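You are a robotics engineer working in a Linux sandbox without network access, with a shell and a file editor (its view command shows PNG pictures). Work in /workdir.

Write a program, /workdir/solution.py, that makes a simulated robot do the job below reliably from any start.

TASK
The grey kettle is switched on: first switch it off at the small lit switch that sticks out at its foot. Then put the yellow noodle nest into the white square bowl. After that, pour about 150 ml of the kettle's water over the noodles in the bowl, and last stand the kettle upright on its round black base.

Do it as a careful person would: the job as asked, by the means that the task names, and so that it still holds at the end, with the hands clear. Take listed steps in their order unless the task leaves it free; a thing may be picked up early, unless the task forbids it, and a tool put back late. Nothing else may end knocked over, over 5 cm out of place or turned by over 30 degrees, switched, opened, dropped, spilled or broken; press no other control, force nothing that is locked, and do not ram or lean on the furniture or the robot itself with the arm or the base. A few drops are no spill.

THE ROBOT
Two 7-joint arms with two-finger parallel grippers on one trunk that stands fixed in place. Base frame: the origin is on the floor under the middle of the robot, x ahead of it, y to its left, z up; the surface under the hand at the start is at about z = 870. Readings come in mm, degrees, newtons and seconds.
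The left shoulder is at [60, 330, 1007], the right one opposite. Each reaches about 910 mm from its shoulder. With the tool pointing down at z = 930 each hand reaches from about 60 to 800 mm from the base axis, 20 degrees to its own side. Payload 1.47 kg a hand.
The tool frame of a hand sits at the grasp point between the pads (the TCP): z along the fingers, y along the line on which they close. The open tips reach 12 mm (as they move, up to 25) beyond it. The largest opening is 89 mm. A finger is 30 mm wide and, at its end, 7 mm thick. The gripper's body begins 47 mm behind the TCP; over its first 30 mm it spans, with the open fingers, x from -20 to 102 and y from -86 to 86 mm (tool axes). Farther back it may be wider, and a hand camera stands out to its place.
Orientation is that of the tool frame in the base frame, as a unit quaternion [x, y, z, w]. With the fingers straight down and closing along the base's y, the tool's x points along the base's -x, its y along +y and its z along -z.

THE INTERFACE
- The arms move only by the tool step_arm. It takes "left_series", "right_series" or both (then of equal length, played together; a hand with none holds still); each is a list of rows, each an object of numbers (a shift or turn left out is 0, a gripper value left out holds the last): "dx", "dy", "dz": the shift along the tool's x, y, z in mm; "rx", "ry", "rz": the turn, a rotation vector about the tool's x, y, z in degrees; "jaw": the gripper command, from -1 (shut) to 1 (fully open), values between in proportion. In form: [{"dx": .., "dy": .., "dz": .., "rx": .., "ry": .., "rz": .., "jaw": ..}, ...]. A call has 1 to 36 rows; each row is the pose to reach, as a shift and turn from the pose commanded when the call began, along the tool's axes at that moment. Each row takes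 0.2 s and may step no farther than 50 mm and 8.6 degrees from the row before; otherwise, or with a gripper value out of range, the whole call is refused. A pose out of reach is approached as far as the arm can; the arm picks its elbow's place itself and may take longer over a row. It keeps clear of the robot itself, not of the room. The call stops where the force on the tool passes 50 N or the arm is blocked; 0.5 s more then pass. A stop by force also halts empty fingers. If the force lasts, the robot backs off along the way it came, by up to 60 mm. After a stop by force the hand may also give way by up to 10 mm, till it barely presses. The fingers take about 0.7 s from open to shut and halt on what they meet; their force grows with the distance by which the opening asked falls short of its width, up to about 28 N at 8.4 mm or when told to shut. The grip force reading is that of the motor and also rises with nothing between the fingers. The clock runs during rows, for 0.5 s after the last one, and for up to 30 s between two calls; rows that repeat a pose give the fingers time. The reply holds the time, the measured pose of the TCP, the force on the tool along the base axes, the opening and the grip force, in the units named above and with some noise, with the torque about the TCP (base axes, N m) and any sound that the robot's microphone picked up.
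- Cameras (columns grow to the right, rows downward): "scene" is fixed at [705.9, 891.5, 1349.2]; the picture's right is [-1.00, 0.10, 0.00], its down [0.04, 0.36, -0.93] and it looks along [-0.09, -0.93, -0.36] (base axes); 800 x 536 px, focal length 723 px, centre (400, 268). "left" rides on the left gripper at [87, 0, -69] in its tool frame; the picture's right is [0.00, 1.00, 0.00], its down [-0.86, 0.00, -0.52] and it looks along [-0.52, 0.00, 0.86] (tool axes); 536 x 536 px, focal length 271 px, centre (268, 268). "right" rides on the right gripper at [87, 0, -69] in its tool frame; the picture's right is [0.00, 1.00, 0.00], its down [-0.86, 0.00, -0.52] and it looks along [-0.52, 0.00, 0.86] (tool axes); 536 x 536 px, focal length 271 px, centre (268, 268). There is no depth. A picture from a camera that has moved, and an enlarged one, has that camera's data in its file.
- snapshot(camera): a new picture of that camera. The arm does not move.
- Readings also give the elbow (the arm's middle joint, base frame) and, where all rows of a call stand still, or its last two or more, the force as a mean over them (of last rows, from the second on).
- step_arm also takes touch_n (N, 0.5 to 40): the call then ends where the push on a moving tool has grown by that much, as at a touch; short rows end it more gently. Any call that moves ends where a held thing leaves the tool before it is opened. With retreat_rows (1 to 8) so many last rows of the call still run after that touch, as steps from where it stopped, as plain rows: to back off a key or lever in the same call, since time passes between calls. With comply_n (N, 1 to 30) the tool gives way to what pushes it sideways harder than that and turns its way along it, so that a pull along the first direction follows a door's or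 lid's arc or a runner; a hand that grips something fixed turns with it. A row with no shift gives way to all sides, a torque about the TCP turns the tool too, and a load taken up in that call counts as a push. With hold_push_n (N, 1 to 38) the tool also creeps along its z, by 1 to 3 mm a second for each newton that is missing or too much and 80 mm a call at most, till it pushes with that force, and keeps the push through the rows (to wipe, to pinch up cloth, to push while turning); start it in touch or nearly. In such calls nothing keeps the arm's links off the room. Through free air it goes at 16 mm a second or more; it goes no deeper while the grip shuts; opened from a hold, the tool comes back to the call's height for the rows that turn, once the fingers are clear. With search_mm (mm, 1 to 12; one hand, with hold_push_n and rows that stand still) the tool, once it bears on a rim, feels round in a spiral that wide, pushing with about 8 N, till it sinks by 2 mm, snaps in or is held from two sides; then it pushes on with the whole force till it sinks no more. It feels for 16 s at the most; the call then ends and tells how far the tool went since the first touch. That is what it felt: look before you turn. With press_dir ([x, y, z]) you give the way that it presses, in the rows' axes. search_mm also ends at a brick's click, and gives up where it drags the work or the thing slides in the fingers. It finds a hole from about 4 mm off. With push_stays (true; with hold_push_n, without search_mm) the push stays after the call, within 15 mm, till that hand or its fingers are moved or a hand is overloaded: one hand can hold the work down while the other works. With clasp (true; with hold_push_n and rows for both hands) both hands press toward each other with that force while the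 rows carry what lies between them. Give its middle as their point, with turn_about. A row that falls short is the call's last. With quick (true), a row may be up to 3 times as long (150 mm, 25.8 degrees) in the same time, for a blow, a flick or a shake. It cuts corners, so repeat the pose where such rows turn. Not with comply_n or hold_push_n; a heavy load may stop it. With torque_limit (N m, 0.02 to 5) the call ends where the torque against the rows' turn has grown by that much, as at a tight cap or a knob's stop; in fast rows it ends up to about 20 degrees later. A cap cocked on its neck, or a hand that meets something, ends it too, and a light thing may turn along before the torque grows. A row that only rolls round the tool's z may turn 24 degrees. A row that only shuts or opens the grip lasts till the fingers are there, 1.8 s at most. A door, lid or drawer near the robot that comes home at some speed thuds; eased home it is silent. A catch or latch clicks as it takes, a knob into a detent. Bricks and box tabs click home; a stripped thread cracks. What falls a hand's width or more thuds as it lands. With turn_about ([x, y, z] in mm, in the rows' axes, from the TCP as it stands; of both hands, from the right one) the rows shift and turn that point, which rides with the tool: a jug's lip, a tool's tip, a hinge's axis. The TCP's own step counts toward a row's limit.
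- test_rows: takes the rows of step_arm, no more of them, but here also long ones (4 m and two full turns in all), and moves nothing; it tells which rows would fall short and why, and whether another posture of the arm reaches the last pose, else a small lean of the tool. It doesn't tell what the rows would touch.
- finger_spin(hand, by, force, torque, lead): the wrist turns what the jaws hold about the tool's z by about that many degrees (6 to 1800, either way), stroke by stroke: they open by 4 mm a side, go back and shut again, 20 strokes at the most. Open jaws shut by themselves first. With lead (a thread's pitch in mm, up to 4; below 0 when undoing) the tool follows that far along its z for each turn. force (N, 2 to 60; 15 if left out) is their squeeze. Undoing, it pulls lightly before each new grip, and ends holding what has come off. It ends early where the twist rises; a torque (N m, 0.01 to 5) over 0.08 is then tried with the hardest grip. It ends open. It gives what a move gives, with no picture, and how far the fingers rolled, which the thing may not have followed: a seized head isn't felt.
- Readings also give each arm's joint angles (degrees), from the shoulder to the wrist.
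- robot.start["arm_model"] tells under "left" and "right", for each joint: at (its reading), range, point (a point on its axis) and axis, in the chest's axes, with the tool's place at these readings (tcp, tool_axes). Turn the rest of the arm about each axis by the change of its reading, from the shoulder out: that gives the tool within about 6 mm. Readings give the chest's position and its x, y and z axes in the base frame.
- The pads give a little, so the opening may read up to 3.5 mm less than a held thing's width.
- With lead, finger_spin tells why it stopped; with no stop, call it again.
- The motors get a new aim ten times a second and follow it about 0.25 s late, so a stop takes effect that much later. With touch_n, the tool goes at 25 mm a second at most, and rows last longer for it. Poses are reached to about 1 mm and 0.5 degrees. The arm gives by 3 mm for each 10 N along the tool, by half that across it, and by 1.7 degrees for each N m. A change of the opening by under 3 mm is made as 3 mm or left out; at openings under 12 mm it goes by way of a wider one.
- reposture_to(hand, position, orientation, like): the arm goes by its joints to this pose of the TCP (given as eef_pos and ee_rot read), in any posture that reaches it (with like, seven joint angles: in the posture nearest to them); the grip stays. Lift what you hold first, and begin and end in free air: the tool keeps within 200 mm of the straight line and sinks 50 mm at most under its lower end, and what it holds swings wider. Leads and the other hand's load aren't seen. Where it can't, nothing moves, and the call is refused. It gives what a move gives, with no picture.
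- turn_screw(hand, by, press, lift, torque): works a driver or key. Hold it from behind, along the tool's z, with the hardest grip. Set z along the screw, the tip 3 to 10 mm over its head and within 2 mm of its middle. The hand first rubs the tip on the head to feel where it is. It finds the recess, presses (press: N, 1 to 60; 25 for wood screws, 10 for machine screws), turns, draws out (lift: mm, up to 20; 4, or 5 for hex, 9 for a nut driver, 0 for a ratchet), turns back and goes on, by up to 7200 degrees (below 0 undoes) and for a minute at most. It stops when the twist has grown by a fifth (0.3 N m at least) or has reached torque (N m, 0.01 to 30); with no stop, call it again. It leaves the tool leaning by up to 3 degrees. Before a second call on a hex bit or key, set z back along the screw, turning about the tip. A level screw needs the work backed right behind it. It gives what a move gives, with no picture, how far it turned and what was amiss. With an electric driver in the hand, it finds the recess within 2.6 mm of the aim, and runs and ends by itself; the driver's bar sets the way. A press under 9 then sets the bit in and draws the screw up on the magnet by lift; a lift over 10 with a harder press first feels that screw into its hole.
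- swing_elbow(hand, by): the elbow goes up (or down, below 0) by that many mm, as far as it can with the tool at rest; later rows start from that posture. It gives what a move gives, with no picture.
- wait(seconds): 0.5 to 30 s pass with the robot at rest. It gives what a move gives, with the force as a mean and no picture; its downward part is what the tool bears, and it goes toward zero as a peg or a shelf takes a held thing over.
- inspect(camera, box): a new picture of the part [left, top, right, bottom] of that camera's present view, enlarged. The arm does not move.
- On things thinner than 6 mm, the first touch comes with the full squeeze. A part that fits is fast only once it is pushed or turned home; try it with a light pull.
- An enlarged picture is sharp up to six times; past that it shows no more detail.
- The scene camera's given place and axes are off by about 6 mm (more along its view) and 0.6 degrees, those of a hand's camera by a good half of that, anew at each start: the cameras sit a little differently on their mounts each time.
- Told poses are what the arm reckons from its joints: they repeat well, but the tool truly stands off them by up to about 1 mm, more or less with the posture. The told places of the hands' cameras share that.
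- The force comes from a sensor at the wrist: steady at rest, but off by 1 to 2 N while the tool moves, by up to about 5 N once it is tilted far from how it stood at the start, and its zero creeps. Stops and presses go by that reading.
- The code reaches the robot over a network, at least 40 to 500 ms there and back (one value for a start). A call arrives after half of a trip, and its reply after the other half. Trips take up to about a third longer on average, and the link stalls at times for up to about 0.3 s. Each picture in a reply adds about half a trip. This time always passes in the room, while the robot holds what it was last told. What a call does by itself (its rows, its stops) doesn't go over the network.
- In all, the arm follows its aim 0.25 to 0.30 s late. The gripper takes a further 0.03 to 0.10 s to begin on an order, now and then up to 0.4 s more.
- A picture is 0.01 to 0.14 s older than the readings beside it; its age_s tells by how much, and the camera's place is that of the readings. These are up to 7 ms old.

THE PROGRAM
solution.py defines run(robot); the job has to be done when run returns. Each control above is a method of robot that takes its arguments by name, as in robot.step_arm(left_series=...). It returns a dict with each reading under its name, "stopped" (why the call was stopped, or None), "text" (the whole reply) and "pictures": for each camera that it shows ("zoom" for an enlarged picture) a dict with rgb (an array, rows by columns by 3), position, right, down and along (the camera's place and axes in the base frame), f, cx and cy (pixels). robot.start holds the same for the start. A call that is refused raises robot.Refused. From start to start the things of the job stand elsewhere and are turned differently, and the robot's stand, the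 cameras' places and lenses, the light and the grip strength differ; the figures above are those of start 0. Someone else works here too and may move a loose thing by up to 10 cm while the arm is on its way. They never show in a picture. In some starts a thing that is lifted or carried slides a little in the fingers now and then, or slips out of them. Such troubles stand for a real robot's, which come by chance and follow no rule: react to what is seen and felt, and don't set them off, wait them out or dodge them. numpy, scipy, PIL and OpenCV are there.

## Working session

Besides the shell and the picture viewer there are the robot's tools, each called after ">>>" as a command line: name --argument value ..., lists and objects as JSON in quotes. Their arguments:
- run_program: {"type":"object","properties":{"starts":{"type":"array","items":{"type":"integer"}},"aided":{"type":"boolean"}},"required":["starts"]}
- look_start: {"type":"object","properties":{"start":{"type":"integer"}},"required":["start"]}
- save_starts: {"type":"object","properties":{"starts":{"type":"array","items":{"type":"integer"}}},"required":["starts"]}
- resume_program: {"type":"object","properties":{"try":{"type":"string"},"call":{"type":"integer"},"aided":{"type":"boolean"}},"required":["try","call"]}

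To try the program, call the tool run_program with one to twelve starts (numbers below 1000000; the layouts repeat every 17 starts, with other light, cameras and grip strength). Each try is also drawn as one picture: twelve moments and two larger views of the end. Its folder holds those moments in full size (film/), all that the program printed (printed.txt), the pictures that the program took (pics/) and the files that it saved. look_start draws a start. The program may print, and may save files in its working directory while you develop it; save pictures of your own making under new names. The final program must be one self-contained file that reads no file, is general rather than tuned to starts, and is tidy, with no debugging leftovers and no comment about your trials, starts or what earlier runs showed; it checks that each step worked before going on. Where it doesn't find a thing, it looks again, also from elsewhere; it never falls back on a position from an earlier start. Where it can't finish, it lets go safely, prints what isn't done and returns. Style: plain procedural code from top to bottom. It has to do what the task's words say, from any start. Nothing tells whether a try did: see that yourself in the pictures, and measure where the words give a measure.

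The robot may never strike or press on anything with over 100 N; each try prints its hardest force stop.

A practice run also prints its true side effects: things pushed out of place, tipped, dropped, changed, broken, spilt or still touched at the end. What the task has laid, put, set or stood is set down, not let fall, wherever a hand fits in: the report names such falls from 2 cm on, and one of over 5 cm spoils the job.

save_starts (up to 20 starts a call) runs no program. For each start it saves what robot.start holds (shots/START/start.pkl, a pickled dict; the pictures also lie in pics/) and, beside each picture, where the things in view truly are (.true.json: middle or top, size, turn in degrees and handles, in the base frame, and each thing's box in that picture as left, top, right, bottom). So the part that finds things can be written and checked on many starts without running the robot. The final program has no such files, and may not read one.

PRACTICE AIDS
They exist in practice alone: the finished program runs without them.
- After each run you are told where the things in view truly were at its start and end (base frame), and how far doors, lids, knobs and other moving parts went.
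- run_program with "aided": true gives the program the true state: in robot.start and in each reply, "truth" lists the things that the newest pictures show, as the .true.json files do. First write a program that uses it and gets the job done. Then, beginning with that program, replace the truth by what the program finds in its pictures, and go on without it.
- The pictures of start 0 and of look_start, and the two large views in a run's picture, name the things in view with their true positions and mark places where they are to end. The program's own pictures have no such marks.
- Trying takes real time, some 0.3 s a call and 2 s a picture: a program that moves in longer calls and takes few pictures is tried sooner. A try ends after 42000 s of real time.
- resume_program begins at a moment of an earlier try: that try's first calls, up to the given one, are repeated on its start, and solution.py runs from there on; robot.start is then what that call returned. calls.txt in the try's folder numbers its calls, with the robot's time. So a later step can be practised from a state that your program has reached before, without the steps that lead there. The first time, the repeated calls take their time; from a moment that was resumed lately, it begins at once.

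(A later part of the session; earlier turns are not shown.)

```bash
cd /workdir && ls && cat b.sh && wc -l p*.py dev_log.py && cat p1_motion.py
```

```text
b.sh
d.sh
data.py
dev.txt
dev_log.py
dev_truth.py
dims.py
e1.py
e2.py
e3.py
e4.py
e5.py
emu.py
kin.py
lay.py
lib.py
log.pkl
mock.py
mont.py
old_p3.py
old_p4.py
ortho.py
ov.py
p1_motion.py
p2_shapes.py
p3_vision.py
p4_task.py
pics
runs
scan.py
shots
solution.py
start0
summ.py
t.py
t1.py
t2.py
t3.py
t4.py
t5.py
t6.py
t7.py
t8.py
t9.py
v_core.py
vol.py
vt.py
w1.py
w10.py
w2.py
w3.py
w4.py
w5.pkl
w5.py
w6.py
w7.py
w8.py
w9.py
x1.py
x2.py
x3.py
x4.py
#!/bin/sh
# b.sh truth|dev|final
cd /workdir
case $1 in
 truth) cat p1_motion.py p2_shapes.py p4_task.py dev_truth.py dev_log.py $2 > solution.py;;
 dev) cat p1_motion.py p2_shapes.py p3_vision.py p4_task.py dev_log.py $2 > solution.py;;
 final) cat p1_motion.py p2_shapes.py p3_vision.py p4_task.py > solution.py;;
esac
python3 -c "import solution"
  289 p1_motion.py
   76 p2_shapes.py
  378 p3_vision.py
  476 p4_task.py
  122 dev_log.py
 1341 total
"""Switch the kettle off, put the noodle nest into the bowl, pour 150 ml over it, put the kettle back.

Lengths are in mm and angles in degrees, in the robot's base frame unless a comment says otherwise.
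A pose is a pair (position, rotation matrix).
"""
import cv2
import numpy as np
from scipy.optimize import least_squares
from scipy.spatial.transform import Rotation

TABLE = 870.0
UP = np.array([0.0, 0.0, 1.0])
SIDE = {"left": 1, "right": -1}
HAND_CAMERA = np.array([87.0, 0.0, -69.0])  # in the tool frame
CAMERA_DIP = 31.2                           # between the camera's axis and the fingers

state = {}  # the robot, its newest readings and what has been found so far


class Failed(Exception):
    """A step of the job cannot be finished."""


# ---------------------------------------------------------------- geometry

def turn(vector):
    return cv2.Rodrigues(np.radians(np.asarray(vector, float)))[0]


def turn_of(matrix):
    return np.degrees(Rotation.from_matrix(matrix).as_rotvec())


def toward(heading):
    return np.array([np.cos(np.radians(heading)), np.sin(np.radians(heading)), 0.0])


def heading_of(vector):
    return np.degrees(np.arctan2(vector[1], vector[0]))


def at_height(point, z):
    return np.array([point[0], point[1], z], float)


def apart(a, b):
    """Horizontal distance."""
    return float(np.hypot(a[0] - b[0], a[1] - b[1]))


def tool_axes(heading, pitch, roll=0.0):
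    """Fingers along heading, pitch below the horizon; the camera is on top at roll 0."""
    return turn(UP * heading) @ turn([0, 90 + pitch, 0]) @ turn(UP * (180 + roll))


def compose(a, b):
    return a[0] + a[1] @ b[0], a[1] @ b[1]


def inverse(a):
    return -a[1].T @ a[0], a[1].T


def shifted(pose, shift):
    return pose[0] + shift, pose[1]


def between(a, b, share):
    return a[0] + (b[0] - a[0]) * share, a[1] @ turn(turn_of(a[1].T @ b[1]) * share)


# ---------------------------------------------------------------- arm model

def shoulder(hand):
    return np.array(state["model"][hand]["point"][0]) + state["chest"]


def forward(hand, joints):
    """Tool pose, Jacobian and joint places for these joint angles."""
    model = state["model"][hand]
    link, places, axes = (state["chest"], np.eye(3)), [], []
    for point, axis, angle, zero in zip(model["point"], model["axis"], joints, model["at"]):
        point, axis = np.array(point), np.array(axis)
        places.append(link[0] + link[1] @ point)
        axes.append(link[1] @ axis)
        spin = turn(axis * (angle - zero))
        link = compose(link, (point - spin @ point, spin))
    tool = compose(link, (np.array(model["tcp"]), np.array(model["tool_axes"]).T))
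    jacobian = np.r_[np.cross(axes, tool[0] - np.array(places)).T / 300, np.array(axes).T]
    return tool, jacobian, np.array(places)


def predict(hand, joints, path):
    """Follow the path with the least joint motion, as the arm does.

    Gives the last joint angles, or None if the arm is stretched out, nears a joint's end or comes low.
    """
    limits = np.array(state["model"][hand]["range"])
    joints = np.array(joints, float)
    for goal in path:
        begin = forward(hand, joints)[0]
        count = int(np.linalg.norm(goal[0] - begin[0]) / 30 + np.linalg.norm(turn_of(begin[1].T @ goal[1])) / 5) + 1
        for step in range(1, count + 1):
            aim = between(begin, goal, step / count)
            for _ in range(20):
                tool, jacobian, places = forward(hand, joints)
                error = np.r_[(aim[0] - tool[0]) / 300, np.radians(turn_of(aim[1] @ tool[1].T))]
                if np.abs(error).max() < 1e-3:
                    break
                joints += np.degrees(jacobian.T @ np.linalg.solve(jacobian @ jacobian.T + 3e-4 * np.eye(6), error))
            if np.abs(error).max() > 5e-3 or places[3, 2] < TABLE + 190 or places[4, 2] < TABLE + 130:
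                return None
        if np.any(joints < limits[:, 0] + 5) or np.any(joints > limits[:, 1] - 5) or joints[3] < 30:
            return None
    return joints


def posture(hand, path):
    """Joint angles at the path's first pose, elbow up and wrist hardly twisted, from which the arm can follow it."""
    limits = np.array(state["model"][hand]["range"]) + np.outer([10, 10, 10, 8, 10, 10, 30], [1, -1])
    place, axes = path[0]
    swing = -SIDE[hand] * heading_of(place - axes[:, 2] * 200 - shoulder(hand))
    plain = np.array([swing, 15, 0, 105, 0, 45, 0], float)
    care = np.array([0.02, 0.001, 0.04, 0.001, 0.03, 0.001, 0.001])

    def error(joints):
        tool = forward(hand, joints)[0]
        return np.r_[tool[0] - place, 4 * turn_of(tool[1] @ axes.T), care * (joints - plain)]

    found = []
    for spin in (0, -130, 130):
        first = np.clip(plain + spin * np.eye(7)[6], limits[:, 0] + 1, limits[:, 1] - 1)
        fit = least_squares(error, first, bounds=limits.T, xtol=1e-4, max_nfev=40)
        if np.linalg.norm(fit.fun[:6]) < 1 and predict(hand, fit.x, path) is not None:
            found.append((fit.cost, fit.x))
    return min(found, key=lambda item: item[0])[1] if found else None


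# ---------------------------------------------------------------- moving

def call(name, **arguments):
    reply = getattr(state["robot"], name)(**arguments)
    if "left_eef_pos" in reply:
        state["readings"] = reply
    return reply


def reading(hand, name):
    return state["readings"][f"{hand}_{name}"]


def hand_pose(hand):
    return np.array(reading(hand, "eef_pos"), float), Rotation.from_quat(reading(hand, "ee_rot")).as_matrix()


def follow(hand, path, gap=None, **options):
    """Play one row for each pose of the path; tells whether the arm got through without a stop."""
    for first in range(0, len(path), 36):
        back, rows = inverse(hand_pose(hand)), []
        for pose in path[first:first + 36]:
            shift, spin = compose(back, pose)
            rows.append(dict(zip(("dx", "dy", "dz", "rx", "ry", "rz"), map(float, np.r_[shift, turn_of(spin)]))))
            if gap is not None:
                rows[-1]["jaw"] = float(np.clip(gap / 44.5 - 1, -1, 1))
        if call("step_arm", **{f"{hand}_series": rows}, **options)["stopped"]:
            return False
    return True


def glide(begin, goals, mm, degrees, ease=True):
    """Poses from begin through the goals, on average mm and degrees apart, with a soft start and end."""
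    poses = [begin] + list(goals)
    rows = [max(np.linalg.norm(b[0] - a[0]) / mm, np.linalg.norm(turn_of(a[1].T @ b[1])) / degrees, 1e-6)
            for a, b in zip(poses, poses[1:])]
    marks = np.r_[0, np.cumsum(rows)]
    shares = np.linspace(0, 1, int(np.ceil(marks[-1] - 0.01)) + 1)[1:]
    if ease:
        shares = shares * shares * (3 - 2 * shares)
    legs = np.interp(shares * marks[-1], marks, np.arange(len(poses)))
    return [between(poses[min(int(leg), len(rows) - 1)], poses[min(int(leg), len(rows) - 1) + 1],
                    leg - min(int(leg), len(rows) - 1)) for leg in legs]


def move(hand, *goals, mm=25, degrees=5, gap=None):
    """Go through these poses in free air."""
    here = hand_pose(hand)
    if all(np.linalg.norm(goal[0] - here[0]) < 1.5 and np.linalg.norm(turn_of(here[1].T @ goal[1])) < 1 for goal in goals):
        return
    if not follow(hand, glide(here, goals, mm, degrees), gap):
        raise Failed(f"the {hand} arm was stopped on its way")


def settle(hand, goal):
    """Take out what is left between the hand and its goal."""
    follow(hand, glide(hand_pose(hand), [goal], 10, 3) + [goal])


def feel(hand, goal, mm, newtons):
    """Creep to the goal; tells whether the hand touched something before it got there."""
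    return not follow(hand, glide(hand_pose(hand), [goal], mm, 3, ease=False), touch_n=newtons)


def set_gap(hand, gap):
    if abs(reading(hand, "finger_gap") - gap) > 1:
        follow(hand, [hand_pose(hand)] * 4, gap)
    return reading(hand, "finger_gap")


def aloft(hand, pose):
    """The pose raised into the free air over the counter, and drawn in if it is far out."""
    rise, line = max(0, TABLE + 240 - pose[0][2]), pose[0] - shoulder(hand)
    return shifted(pose, UP * rise - toward(heading_of(line)) * rise * np.interp(np.hypot(*line[:2]), [400, 600], [0, 0.5]))


def swing(hand, pose, joints):
    """Go to the pose by the joints; tells whether the robot found a way."""
    try:
        reply = call("reposture_to", hand=hand, position=pose[0].tolist(), like=joints.tolist(),
                     orientation=Rotation.from_matrix(pose[1]).as_quat().tolist())
    except state["robot"].Refused:
        return False
    if reply["stopped"]:
        raise Failed(f"the {hand} arm was stopped on its way")
    return True


def swing_is_free(hand, joints):
    """Whether the hand stays high and off the kettle while the joints turn evenly to these angles."""
    for between_joints in np.linspace(reading(hand, "joint angles"), joints, 12)[1:-1]:
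        hull = placed(forward(hand, between_joints)[0], hand_hull(89))
        if hull[:, 2].min() < RIM + 60 or off_kettle(hull, kettle_now()) < 25:
            return False
    return True


def resting_pose(hand):
    return np.array([400, 370 * SIDE[hand], TABLE + 300]), tool_axes(-5 * SIDE[hand], 65)


def park(hand):
    """Out of the other arm's way, high up on the hand's own side."""
    here, rest = hand_pose(hand), resting_pose(hand)
    if apart(here[0], rest[0]) > 20:
        joints = posture(hand, [rest])
        move(hand, aloft(hand, here))
        if not swing_is_free(hand, joints) or not swing(hand, rest, joints):
            move(hand, (at_height(here[0] + (rest[0] - here[0]) / 2, TABLE + 330), here[1]))
            swing(hand, rest, joints)


def travel(hand, pose, *then, gap=None):
    """Go to the pose from above, in a posture fit for the poses after it; tells whether there is one."""
    above = aloft(hand, pose)
    joints = posture(hand, [above, pose, *then])
    if joints is None:
        return False
    move(hand, aloft(hand, hand_pose(hand)))
    if not swing_is_free(hand, joints) or not swing(hand, above, joints):
        park(hand)
        if not swing(hand, above, joints):
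            return False
    move(hand, pose, gap=gap)
    return True


def hover(hand, pose, *then, gap=None):
    """Go to a pose higher than the bowl: straight if it is near, else from above; tells whether it is in reach."""
    here = hand_pose(hand)
    if (apart(here[0], pose[0]) > 120 or np.linalg.norm(turn_of(here[1].T @ pose[1])) > 45
            or predict(hand, reading(hand, "joint angles"), [pose, *then]) is None):
        return travel(hand, pose, *then, gap=gap)
    move(hand, (at_height(here[0], max(here[0][2], pose[0][2] - 30)), here[1]), pose, mm=18, gap=gap)
    return True


def is_holding(hand):
    return reading(hand, "grasp_force") > 2


def camera_pose(place, heading, dip, roll=0):
    """The tool pose that puts the hand's camera at place, looking along heading and dip below the horizon."""
    axes = tool_axes(heading, dip + (CAMERA_DIP if roll else -CAMERA_DIP), roll)
    return place - axes @ HAND_CAMERA, axes


def weigh(hand, seconds):
    """The downward force on the hand at rest, in newtons."""
    return -call("wait", seconds=seconds)[f"{hand}_mean force"][2]
```

```bash
cd /workdir && cat p2_shapes.py p3_vision.py
```

```text
# ---------------------------------------------------------------- shapes
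# A thing's frame has its origin under its middle; the kettle's x points to its handle.

RIM = TABLE + 69
BOWL_HALF, BOWL_CORNER = 58.0, 25.0
NEST_WIDTH, NEST_HEIGHT = 64.0, 28.0
SEAT = TABLE + 16                      # the kettle's foot on its base
BASE_RADIUS, BASE_TOP = 89.5, TABLE + 23
LIP = np.array([-79.0, 0.0, 194.0])
SWITCH_HEADING, GAUGE_HEADING = -60.0, -101.0
LAMP = toward(SWITCH_HEADING) * 105 + UP * 18
HANDLE, HANDLE_SLANT = np.array([124.0, -2.0, 128.0]), 3.0


def placed(pose, points):
    return pose[0] + np.asarray(points, float) @ pose[1].T


def circle(radius, z, count=24):
    angles = np.linspace(0, 2 * np.pi, count, endpoint=False)
    return np.c_[radius * np.cos(angles), radius * np.sin(angles), np.full(count, z)]


def body_radius(z):
    return np.interp(z, [18, 195], [78, 60])


def block(xs, ys, zs):
    return np.stack(np.meshgrid(*(np.linspace(*span, 5) for span in (xs, ys, zs))), -1).reshape(-1, 3)


def kettle_hull():
    rings = [circle(body_radius(z), z) for z in np.linspace(0, 195, 14)]
    return np.vstack(rings + [block((-79, -62), (-10, 10), (170, 195)), block((110, 140), (-12, 12), (25, 190))])


def finger_hull(gap):
    finger = np.vstack([block((-16, 16), (0, 14), (-25, 27 - gap / 8)), block((-14, 14), (0, 30), (-45, -25)),
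                        block((-8, 8), (15, 47), (-75, -42))]) + [0, gap / 2, 0]
    return np.vstack([finger, finger * [1, -1, 1]])


def hand_hull(gap):
    body = [block((-22, 32), (-50, 50), (-85, -47)), block((-36, 36), (-50, 50), (-150, -110)),
            block((-54, -32), (-18, 18), (-119, -81)), block((-40, 40), (-40, 40), (-250, -150))]
    return np.vstack([finger_hull(gap), block((77, 105), (-15, 15), (-98, -68)), *body])


def off_upright(beside, above):
    """Least distance to an upright solid, from the points' distances beside and above it."""
    return float(np.hypot(np.maximum(beside, 0), np.maximum(above, 0)).min())


def off_bowl(points, bowl):
    local = np.abs(placed(inverse(bowl), points)[:, :2]) - (BOWL_HALF - BOWL_CORNER)
    return off_upright(np.linalg.norm(np.maximum(local, 0), axis=1) - BOWL_CORNER, points[:, 2] - RIM)


def off_base(points, base):
    return off_upright(np.linalg.norm((points - base[0])[:, :2], axis=1) - BASE_RADIUS, points[:, 2] - BASE_TOP)


def off_kettle(points, kettle):
    local = placed(inverse(kettle), points)
    return min(off_upright(np.hypot(local[:, 0], local[:, 1]) - body_radius(local[:, 2]), local[:, 2] - 230),
               off_upright(np.hypot(local[:, 0] - np.clip(local[:, 0], 0, 127), local[:, 1]) - 12, local[:, 2] - 190))


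def tilt_of(pose):
    return float(np.degrees(np.arccos(np.clip(pose[1][2, 2], -1, 1))))


def kettle_now():
    return compose(hand_pose("right"), state["held"]) if "held" in state else state["kettle"]


# ---------------------------------------------------------------- pictures

def project(picture, points):
    line = np.asarray(points, float) - picture["position"]
    depth = np.maximum(line @ picture["along"], 1.0)
    return np.stack([picture["cx"] - 0.5 + picture["f"] * (line @ picture["right"]) / depth,
                     picture["cy"] - 0.5 + picture["f"] * (line @ picture["down"]) / depth], -1)


def sample(image, pixels):
    """The image's values at a table of pixels, and 0 outside it."""
    pixels = np.clip(pixels, -9, 9999).astype(np.float32)
    return cv2.remap(image, pixels[..., 0], pixels[..., 1], cv2.INTER_LINEAR)


def covered(picture, points):
    """A mask of the pixels behind the convex hull of the points."""
    hull = cv2.convexHull(np.clip(project(picture, points), -9999, 9999).astype(np.int32))
    return cv2.fillConvexPoly(np.zeros_like(picture["open"]), hull, 1)


def camera_data(raw, camera):
    """Where a picture's camera truly is, as far as its mount has been measured."""
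    picture = {name: np.array(raw[name], float) for name in ("position", "right", "down", "along", "f", "cx", "cy")}
    if camera in state["mount"]:
        tool = hand_pose(camera)
        shift, spin = compose(compose(tool, state["mount"][camera]), inverse(tool))
        picture.update({name: spin @ picture[name] for name in ("right", "down", "along")},
                       position=shift + spin @ picture["position"])
    return picture


def prepared(raw, camera):
    """The picture with its brightness, its yellow parts and a mask of what the camera's own hand does not hide."""
    picture = camera_data(raw, camera)
    picture["rgb"] = np.asarray(raw["rgb"], np.float32)
    picture["light"] = np.log(picture["rgb"].mean(axis=2) + 12)
    red, green, blue = cv2.split(cv2.GaussianBlur(picture["rgb"], (0, 0), 1))
    picture["yellow"] = np.float32((green - blue > 0.25 * red + 4) & (red > green) & (green > 0.65 * red))
    picture["open"] = np.pad(np.ones(np.subtract(red.shape, 6), np.float32), 3)
    if camera in SIDE:
        gap = reading(camera, "finger_gap")
        finger = [block((-17, 17), (-2, 13), (-45, 26 - gap / 8)), block((-14, 17), (0, 26), (-45, -20)),
                  block((-10, 14), (15, 50), (-70, -46))]
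        for part in [(part + [0, gap / 2, 0]) * [1, side, 1] for part in finger for side in (1, -1)] + [
                block((-24, 34), (-62, 62), (-75, -46))]:
            picture["open"] *= 1 - covered(picture, placed(hand_pose(camera), part))
    return picture


def view(camera):
    return prepared(call("snapshot", camera=camera)["pictures"][camera], camera)


def close_view(hand, points):
    """An enlarged picture of the part of the hand camera's view that holds the points."""
    eye, axes = compose(hand_pose(hand), (HAND_CAMERA, turn([0, -CAMERA_DIP, 0])))
    pixels = project(dict(position=eye, right=axes[:, 1], down=-axes[:, 0], along=axes[:, 2], f=271, cx=268, cy=268), points)
    box = np.r_[np.clip(pixels.min(axis=0) - 15, 0, 496), np.clip(pixels.max(axis=0) + 15, 40, 536)]
    return prepared(call("inspect", camera=hand, box=box.astype(int).tolist())["pictures"]["zoom"], hand)


# ---------------------------------------------------------------- outlines
# An outline is a table of points on a thing's edges, in the thing's frame, as seen from eye. A row holds
# the place, the edge's direction, the direction to its darker side, and how sure it is that this side is darker.

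def edge(points, dark, sure=1.0):
    along = np.gradient(points, axis=0)
    return np.c_[points, along / np.linalg.norm(along, axis=1, keepdims=True),
                 np.broadcast_to(dark, points.shape), np.full(len(points), sure)]


def straight(begin, end, count, dark, sure=1.0):
    return edge(np.linspace(begin, end, count), dark, sure)


def moved_outline(pose, outline):
    return np.c_[placed(pose, outline[:, :3]), outline[:, 3:6] @ pose[1].T, outline[:, 6:9] @ pose[1].T, outline[:, 9]]


def finger_outline(eye):
    """The wide open fingers, in the tool frame."""
    edges = [((11, 44.4, 12), (-8, 44.4, 12), 1), ((-15, 44.4, 5), (-15, 44.4, -18), 1),
             ((15, 51.4, 9), (15, 51.4, 1), -1), ((15, 52.8, -5), (15, 52.8, -19), -1)]
    return np.vstack([straight(np.multiply(begin, [1, side, 1]), np.multiply(end, [1, side, 1]), 12, [0, side * out, 0])
                      for side in (1, -1) for begin, end, out in edges])


def bowl_outline(eye):
    out = circle(1, 0, 80)
    return edge(out * (BOWL_HALF - 0.6) / np.linalg.norm(out, 5, axis=1, keepdims=True) + UP * 67.5, out, 0.25)


def disc_outline(eye, radius, low, high):
    """A dark disc: the far half of its top and the near half of its foot."""
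    out = circle(1, 0, 72)
    near = out @ eye > radius
    return np.vstack([edge(out * radius + UP * high, -out)[~near], edge(out * radius + UP * low, -out)[near]])


def base_outline(eye):
    return disc_outline(eye, BASE_RADIUS, 1, 21.7)


def nest_outline(eye):
    return disc_outline(eye, NEST_WIDTH / 2 - 1.5, 4, NEST_HEIGHT - 5)


def on_body(heading, z, across=0.0):
    return toward(heading) * body_radius(z) + toward(heading + 90) * across + UP * z


def body_outline(eye, marks=True):
    """The kettle's flanks, the black band at its foot, its lid's edge and the gauge on its side."""
    parts = [edge(circle(78, 18, 72), -UP), edge(circle(59.7, 197, 72), UP)]
    for side in (1, -1):
        flank = heading_of(eye) + side * np.degrees(np.arccos(min(1, (80 - eye[2] / 10) / np.hypot(eye[0], eye[1]))))
        parts.append(straight(on_body(flank, 35), on_body(flank, 175), 20, -toward(flank), 0))
        if marks:
            parts.append(straight(on_body(GAUGE_HEADING, 40, 12 * side), on_body(GAUGE_HEADING, 140, 12 * side), 14,
                                  -side * toward(GAUGE_HEADING + 90)))
    parts = np.vstack(parts)
    facing = np.sum(parts[:, :2] * (eye - parts[:, :3])[:, :2], axis=1) / np.linalg.norm(eye - parts[:, :3], axis=1)
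    return parts[(parts[:, 9] == 0) | (facing > 15)]


def kettle_outline(eye):
    """The body, and what it does not hide of the handle and the switch."""
    parts = []
    for begin, end, radius, count in (([72, 0, 178.5], [98, 0, 178.5], 11, 6), ([122, 0, 145], [125.8, 0, 65], 11, 18),
                                      ([88, 0, 38], [104, 0, 38], 8, 4)):
        across = np.cross(np.subtract(end, begin), np.subtract(begin, eye))
        across *= radius / np.linalg.norm(across)
        parts += [straight(begin + out, end + out, count, -out / radius) for out in (across, -across)]
    for side in (1, -1):
        parts.append(moved_outline((np.zeros(3), turn(UP * SWITCH_HEADING)),
                                   straight([101, 12.5 * side, 19], [120, 12.5 * side, 16], 6, [0, -side, 0])))
    parts = np.vstack(parts)
    rays = parts[:, None, :3] + (eye - parts[:, None, :3]) * np.linspace(0, 0.6, 25)[:, None]
    behind = (np.hypot(rays[..., 0], rays[..., 1]) < body_radius(rays[..., 2]) + 3) & (rays[..., 2] < 215)
    return np.vstack([body_outline(eye), parts[~behind.any(axis=1)]])


# ---------------------------------------------------------------- matching outlines

def drawn(picture, outline, shifts=0.0):
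    """The outline's pixels, and at each the edge's normal toward its lighter side."""
    pixels, ahead, darker = (project(picture, shifts + outline[:, :3] + step) for step in (0, outline[:, 3:6], outline[:, 6:9]))
    normals = (ahead - pixels)[..., ::-1] * [1, -1]
    return pixels, normals * (np.sign(np.sum(normals * (pixels - darker), axis=-1)) / (np.linalg.norm(normals, axis=-1) + 1e-9))[..., None]


def outline_at(picture, outline_of, pose):
    return moved_outline(pose, outline_of(placed(inverse(pose), picture["position"])))


def search(picture, outline_of, centre, radius, headings):
    """The few upright poses around centre at which the outline best follows the picture's edges."""
    blur = max(0.8, 1.5 * picture["f"] / np.linalg.norm(centre - picture["position"]))
    slope = np.dstack(np.gradient(cv2.GaussianBlur(picture["light"], (0, 0), blur))[::-1]) * blur
    slope = np.dstack([slope / (np.linalg.norm(slope, axis=2, keepdims=True) + 0.02), np.ones_like(picture["open"])])
    slope = np.float32(slope * picture["open"][..., None])
    steps = np.arange(-radius, radius + 1, 4 if radius < 300 else 5)
    shifts = np.stack(np.meshgrid(steps, steps, [0]), -1).reshape(-1, 1, 3)
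    shifts = shifts[np.linalg.norm(shifts[:, 0], axis=1) <= radius]
    scores = []
    for heading in headings:
        outline = outline_at(picture, outline_of, (centre, turn(UP * heading)))[::2]
        pixels, normals = drawn(picture, outline, shifts)
        there = sample(slope, pixels)
        rise, sure = np.sum(there[..., :2] * normals, axis=-1), outline[:, 9] / 2
        merit = sure * rise + (1 - sure) * (2 * rise ** 2 - np.sum(there[..., :2] ** 2, axis=-1))
        scores.append(merit.sum(axis=1) / np.sqrt(there[..., 2].sum(axis=1) + 10))
    scores, poses = np.array(scores), []
    for _ in range(3):
        row, column = np.unravel_index(scores.argmax(), scores.shape)
        poses.append((centre + shifts[column, 0], turn(UP * headings[row])))
        scores[:, np.linalg.norm(shifts[:, 0] - shifts[column, 0], axis=1) < 12] = -np.inf
    return poses


def edges_near(picture, outline, reach):
    """For each visible point of the outline: its place, the best edge pixel within reach, the normal, and if there is one."""
    pixels, normals = drawn(picture, outline)
    offsets = np.arange(-reach - 1, reach + 1.1, 0.5)
    lines = pixels[:, None] + normals[:, None] * offsets[:, None]
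    profiles = np.array([sample(picture["light"], lines + normals[:, None, ::-1] * [step, -step]) for step in (-2, 0, 2)])
    rises = profiles[..., 4:] - profiles[..., :-4]
    strength = np.maximum(rises.mean(axis=0), -rises.mean(axis=0) * (1 - outline[:, 9:]))
    peaks = ((strength > 0.035 + 0.08 * outline[:, 9:] ** 2) & (strength > 1.2 * np.ptp(rises, axis=0)))[:, 1:-1]
    peaks &= (strength[:, 1:-1] >= strength[:, :-2]) & (strength[:, 1:-1] > strength[:, 2:])
    best = (peaks * np.sqrt(np.abs(strength[:, 1:-1])) * np.exp(-(offsets[3:-3] / reach) ** 2)).argmax(axis=1)
    before, at, after = (np.take_along_axis(strength, best[:, None] + step, 1)[:, 0] for step in (0, 1, 2))
    shift = offsets[3 + best] + np.clip(0.25 * (after - before) / np.maximum(2 * at - before - after, 1e-6), -0.25, 0.25)
    seen = sample(picture["open"], lines[:, [2, len(offsets) // 2, -3]]).min(axis=1) > 0.99
    return outline[seen, :3], (pixels + normals * shift[:, None])[seen], normals[seen], peaks.any(axis=1)[seen]


def fit(picture, outline_of, pose, slack, reaches=(8, 5, 3, 2)):
    """Move the pose, by about slack along and about its own axes, till the outline lies on the picture's edges.

    Gives the pose, the share of the outline that is in view, and the share of that which lies on an edge.
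    """
    slack = np.array(slack, float)
    change, free = np.zeros(6), np.flatnonzero(slack)

    def moved(change):
        return compose(pose, (change[:3], turn(change[3:])))

    def misses(change):
        return np.sum((project(picture, placed(moved(change), points)) - targets) * normals, axis=1)

    for reach in reaches:
        outline = outline_at(picture, outline_of, moved(change))
        points, targets, normals, found = edges_near(picture, outline, reach)
        if found.sum() < 8:
            return pose, 0.0, 0.0
        points = placed(inverse(moved(change)), points)
        for _ in range(4):
            miss = misses(change)
            slopes = np.array([misses(change + 0.1 * np.eye(6)[k]) - miss for k in free]) / 0.1
            weights = found / (1 + (miss / (0.3 * reach)) ** 2) ** 2
            change[free] -= np.linalg.solve((slopes * weights) @ slopes.T + np.diag(4 / slack[free] ** 2),
                                            slopes @ (weights * miss) + 4 * change[free] / slack[free] ** 2)
    tolerance = max(1.0, 0.8 * picture["f"] / np.linalg.norm(placed(moved(change), points[0]) - picture["position"]))
    return moved(change), len(found) / len(outline), float(np.mean(found & (np.abs(misses(change)) < tolerance)))


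# ---------------------------------------------------------------- finding the things

COUNTER = np.array([580.0, 50.0, TABLE])  # the middle of the work space
NEAR, ANYWHERE = 170, 450                 # search radii
VIEWS = ((-5, 290), (20, 290), (0, 150), (-30, 290), (0, 0))  # turn from the shoulder's line, distance back


def without(picture, mask):
    return dict(picture, open=picture["open"] * (1 - cv2.dilate(mask, np.ones((7, 7), np.uint8))))


def without_kettle(picture):
    return without(picture, covered(picture, placed(kettle_now(), kettle_hull())))


def guesses(picture, thing, centre, radius):
    """Rough poses of the thing that the picture suggests around centre."""
    def plain_body(eye):
        return body_outline(eye, marks=False)

    if thing == "kettle":
        bodies = [fit(picture, plain_body, pose, [10, 10, 4, 0, 0, 0])[0]
                  for pose in search(picture, plain_body, centre, radius, [0])]
        return [search(picture, kettle_outline, body[0], 0, range(0, 360, 3))[0] for body in bodies]
    if thing == "bowl":
        return search(picture, bowl_outline, centre, radius, range(0, 90, 9))
    return search(picture, base_outline if thing == "base" else nest_outline, centre, radius, [0])


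def match(picture, thing, guess):
    """The thing's pose near the guess, the share of it that is in view, and how well it matches."""
    if thing == "kettle":
        return fit(picture, kettle_outline, guess, [10, 10, 4, 1, 1, 5])
    if thing == "bowl":
        return fit(picture, bowl_outline, guess, [10, 10, 1, 0, 0, 8])
    if thing == "base":
        return fit(picture, base_outline, guess, [10, 10, 0, 0, 0, 0])
    pose, seen, _ = fit(picture, nest_outline, guess, [10, 10, 2, 0, 0, 0], (12, 8, 8))
    inner, outer = (covered(picture, placed(pose, np.vstack([circle(r, 8), circle(r, 20)]))) * picture["open"]
                    for r in (27, 45))
    filled = np.sum(inner * picture["yellow"]) / (inner.sum() + 1)
    return pose, seen, filled * min(1, 1.8 * inner.sum() / (np.sum(outer * picture["yellow"]) + 1))


def spot(picture, thing, radius=NEAR, doubt=0.5):
    """Note where the thing stands, if the picture shows it; a weaker match will do where it stood before."""
    if thing == "nest":
        picture = dict(picture, light=-cv2.GaussianBlur(picture["yellow"], (0, 0), 1))
    elif thing != "kettle":
        picture = without(without_kettle(picture) if "held" in state else picture, picture["yellow"])
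    old = state[thing]
    found = [match(picture, thing, old)]
    if found[0][1] < 0.4 or found[0][2] < (0.62 if thing == "kettle" else 0.8):
        centre = at_height(COUNTER if radius == ANYWHERE else old[0], old[0][2])
        found += [match(picture, thing, guess) for guess in guesses(picture, thing, centre, radius)]
    pose, seen, quality = max(found, key=lambda item: (item[2] - 0.3) * np.sqrt(item[1]) if item[1] > 0.35 else -1)
    if seen <= 0.35 or quality < doubt - 0.12 * (apart(pose[0], old[0]) < 6):
        return False
    state[thing] = at_height(pose[0], old[0][2]), turn(UP * heading_of(pose[1][:, 0]))
    return True


def survey():
    """Measure the hand cameras' mounts by the fingers that they see, and find the things roughly."""
    pictures = state["robot"].start["pictures"]
    for hand in SIDE:
        tool = hand_pose(hand)
        picture = prepared(pictures[hand], None)
        fingers, _, quality = fit(picture, finger_outline, tool, [8, 8, 8, 0, 0, 0], (20, 12, 6, 3, 2))
        if quality > 0.3:
            state["mount"][hand] = compose(inverse(fingers), tool)
    picture = prepared(pictures["scene"], "scene")
    for thing, z in (("kettle", SEAT), ("bowl", TABLE), ("nest", TABLE)):
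        state[thing] = at_height(COUNTER, z), np.eye(3)
        spot(picture, thing, ANYWHERE, doubt=0.35)


def go_to_view(hand, point, offset, back):
    """Bring the hand's camera high over the counter, back mm short of the point; tells whether it got there."""
    heading = heading_of(point - shoulder(hand)) - offset * SIDE[hand]
    pose = camera_pose(at_height(point - toward(heading) * back, TABLE + 370), heading,
                       np.degrees(np.arctan2(330, back)) + 13)
    return off_kettle(placed(pose, hand_hull(89)), kettle_now()) > 30 and travel(hand, pose)


def overlook(hand, thing):
    """Find the thing from one place after another, helped by the scene camera; gives the picture that shows it."""
    for number, (offset, back) in enumerate(VIEWS * 2):
        if number == 1:
            park("right" if hand == "left" else "left")
            spot(view("scene"), thing, ANYWHERE, doubt=0.35)
        if number == len(VIEWS):
            state[thing] = at_height(COUNTER, state[thing][0][2]), state[thing][1]
        if go_to_view(hand, state[thing][0], offset, back):
            picture = view(hand)
            if spot(picture, thing) or spot(picture, thing, ANYWHERE, doubt=0.6):
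                return picture
    raise Failed(f"the {thing} is nowhere to be seen")


def find(thing, hand, picture=None):
    if not spot(picture or view(hand), thing):
        overlook(hand, thing)


def stands_still(thing, hand):
    """Look at the thing again; tells whether it is where it was, and the hand too."""
    old = state[thing]
    if spot(view(hand), thing):
        return apart(old[0], state[thing][0]) < 12
    overlook(hand, thing)
    return False


def lamp_is_lit(picture):
    """Whether the switch bears a bright dot with dark all round it."""
    points = LAMP + block((-5, 5), (-5, 5), (-3, 3))[:, None] + np.vstack([np.zeros(3), circle(7, 0, 12)])
    light = sample(picture["light"], project(picture, placed(state["kettle"], points)))
    return (light[:, 0] - light[:, 1:].max(axis=1)).max() > 0.6


def crowding(picture, point, heading):
    """How much of the counter under the open fingers is dark or coloured, and so may be some other thing."""
    feet = np.vstack([block((-18, 18), (44 * side, 60 * side), (0, 15)) for side in (1, -1)])
    colours, around = (sample(picture["rgb"], project(picture, points)[None])[0]
                       for points in (placed((point, turn(UP * heading)), feet), point + circle(70, 0, 60)))
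    blue_or_red = (colours[:, 2] > 1.4 * colours[:, 0]) | (colours[:, 0] > 2 * colours[:, 1])
    return float(np.mean(blue_or_red | (colours.mean(axis=1) < 0.45 * np.median(around.mean(axis=1)))))


def check_grip():
    """Measure with the left camera how the kettle sits in the right hand, since it may have slid."""
    def about_handle(eye):
        return moved_outline((-HANDLE, np.eye(3)), kettle_outline(eye + HANDLE))

    picture = close_view("left", placed(kettle_now(), kettle_hull() * 1.15 - UP * 15))
    handle = compose(kettle_now(), (HANDLE, np.eye(3)))
    slips = [(np.zeros(3), turn(spin)) for spin in np.vstack([np.zeros(3), np.eye(3) * 7, np.eye(3) * -7])]
    found = [fit(picture, about_handle, compose(handle, slip), [3, 4, 8, 4, 2, 4], (24, 14, 8, 4, 3))
             for slip in slips + [(-UP * 15, np.eye(3))]]
    pose, _, quality = max(found, key=lambda match: match[2])
    if quality > 0.4:
        state["held"] = compose(inverse(hand_pose("right")), compose(pose, (-HANDLE, np.eye(3))))


def water_in_bowl():
    picture = close_view("left", placed(state["bowl"], circle(70, 69)))
    return None
```

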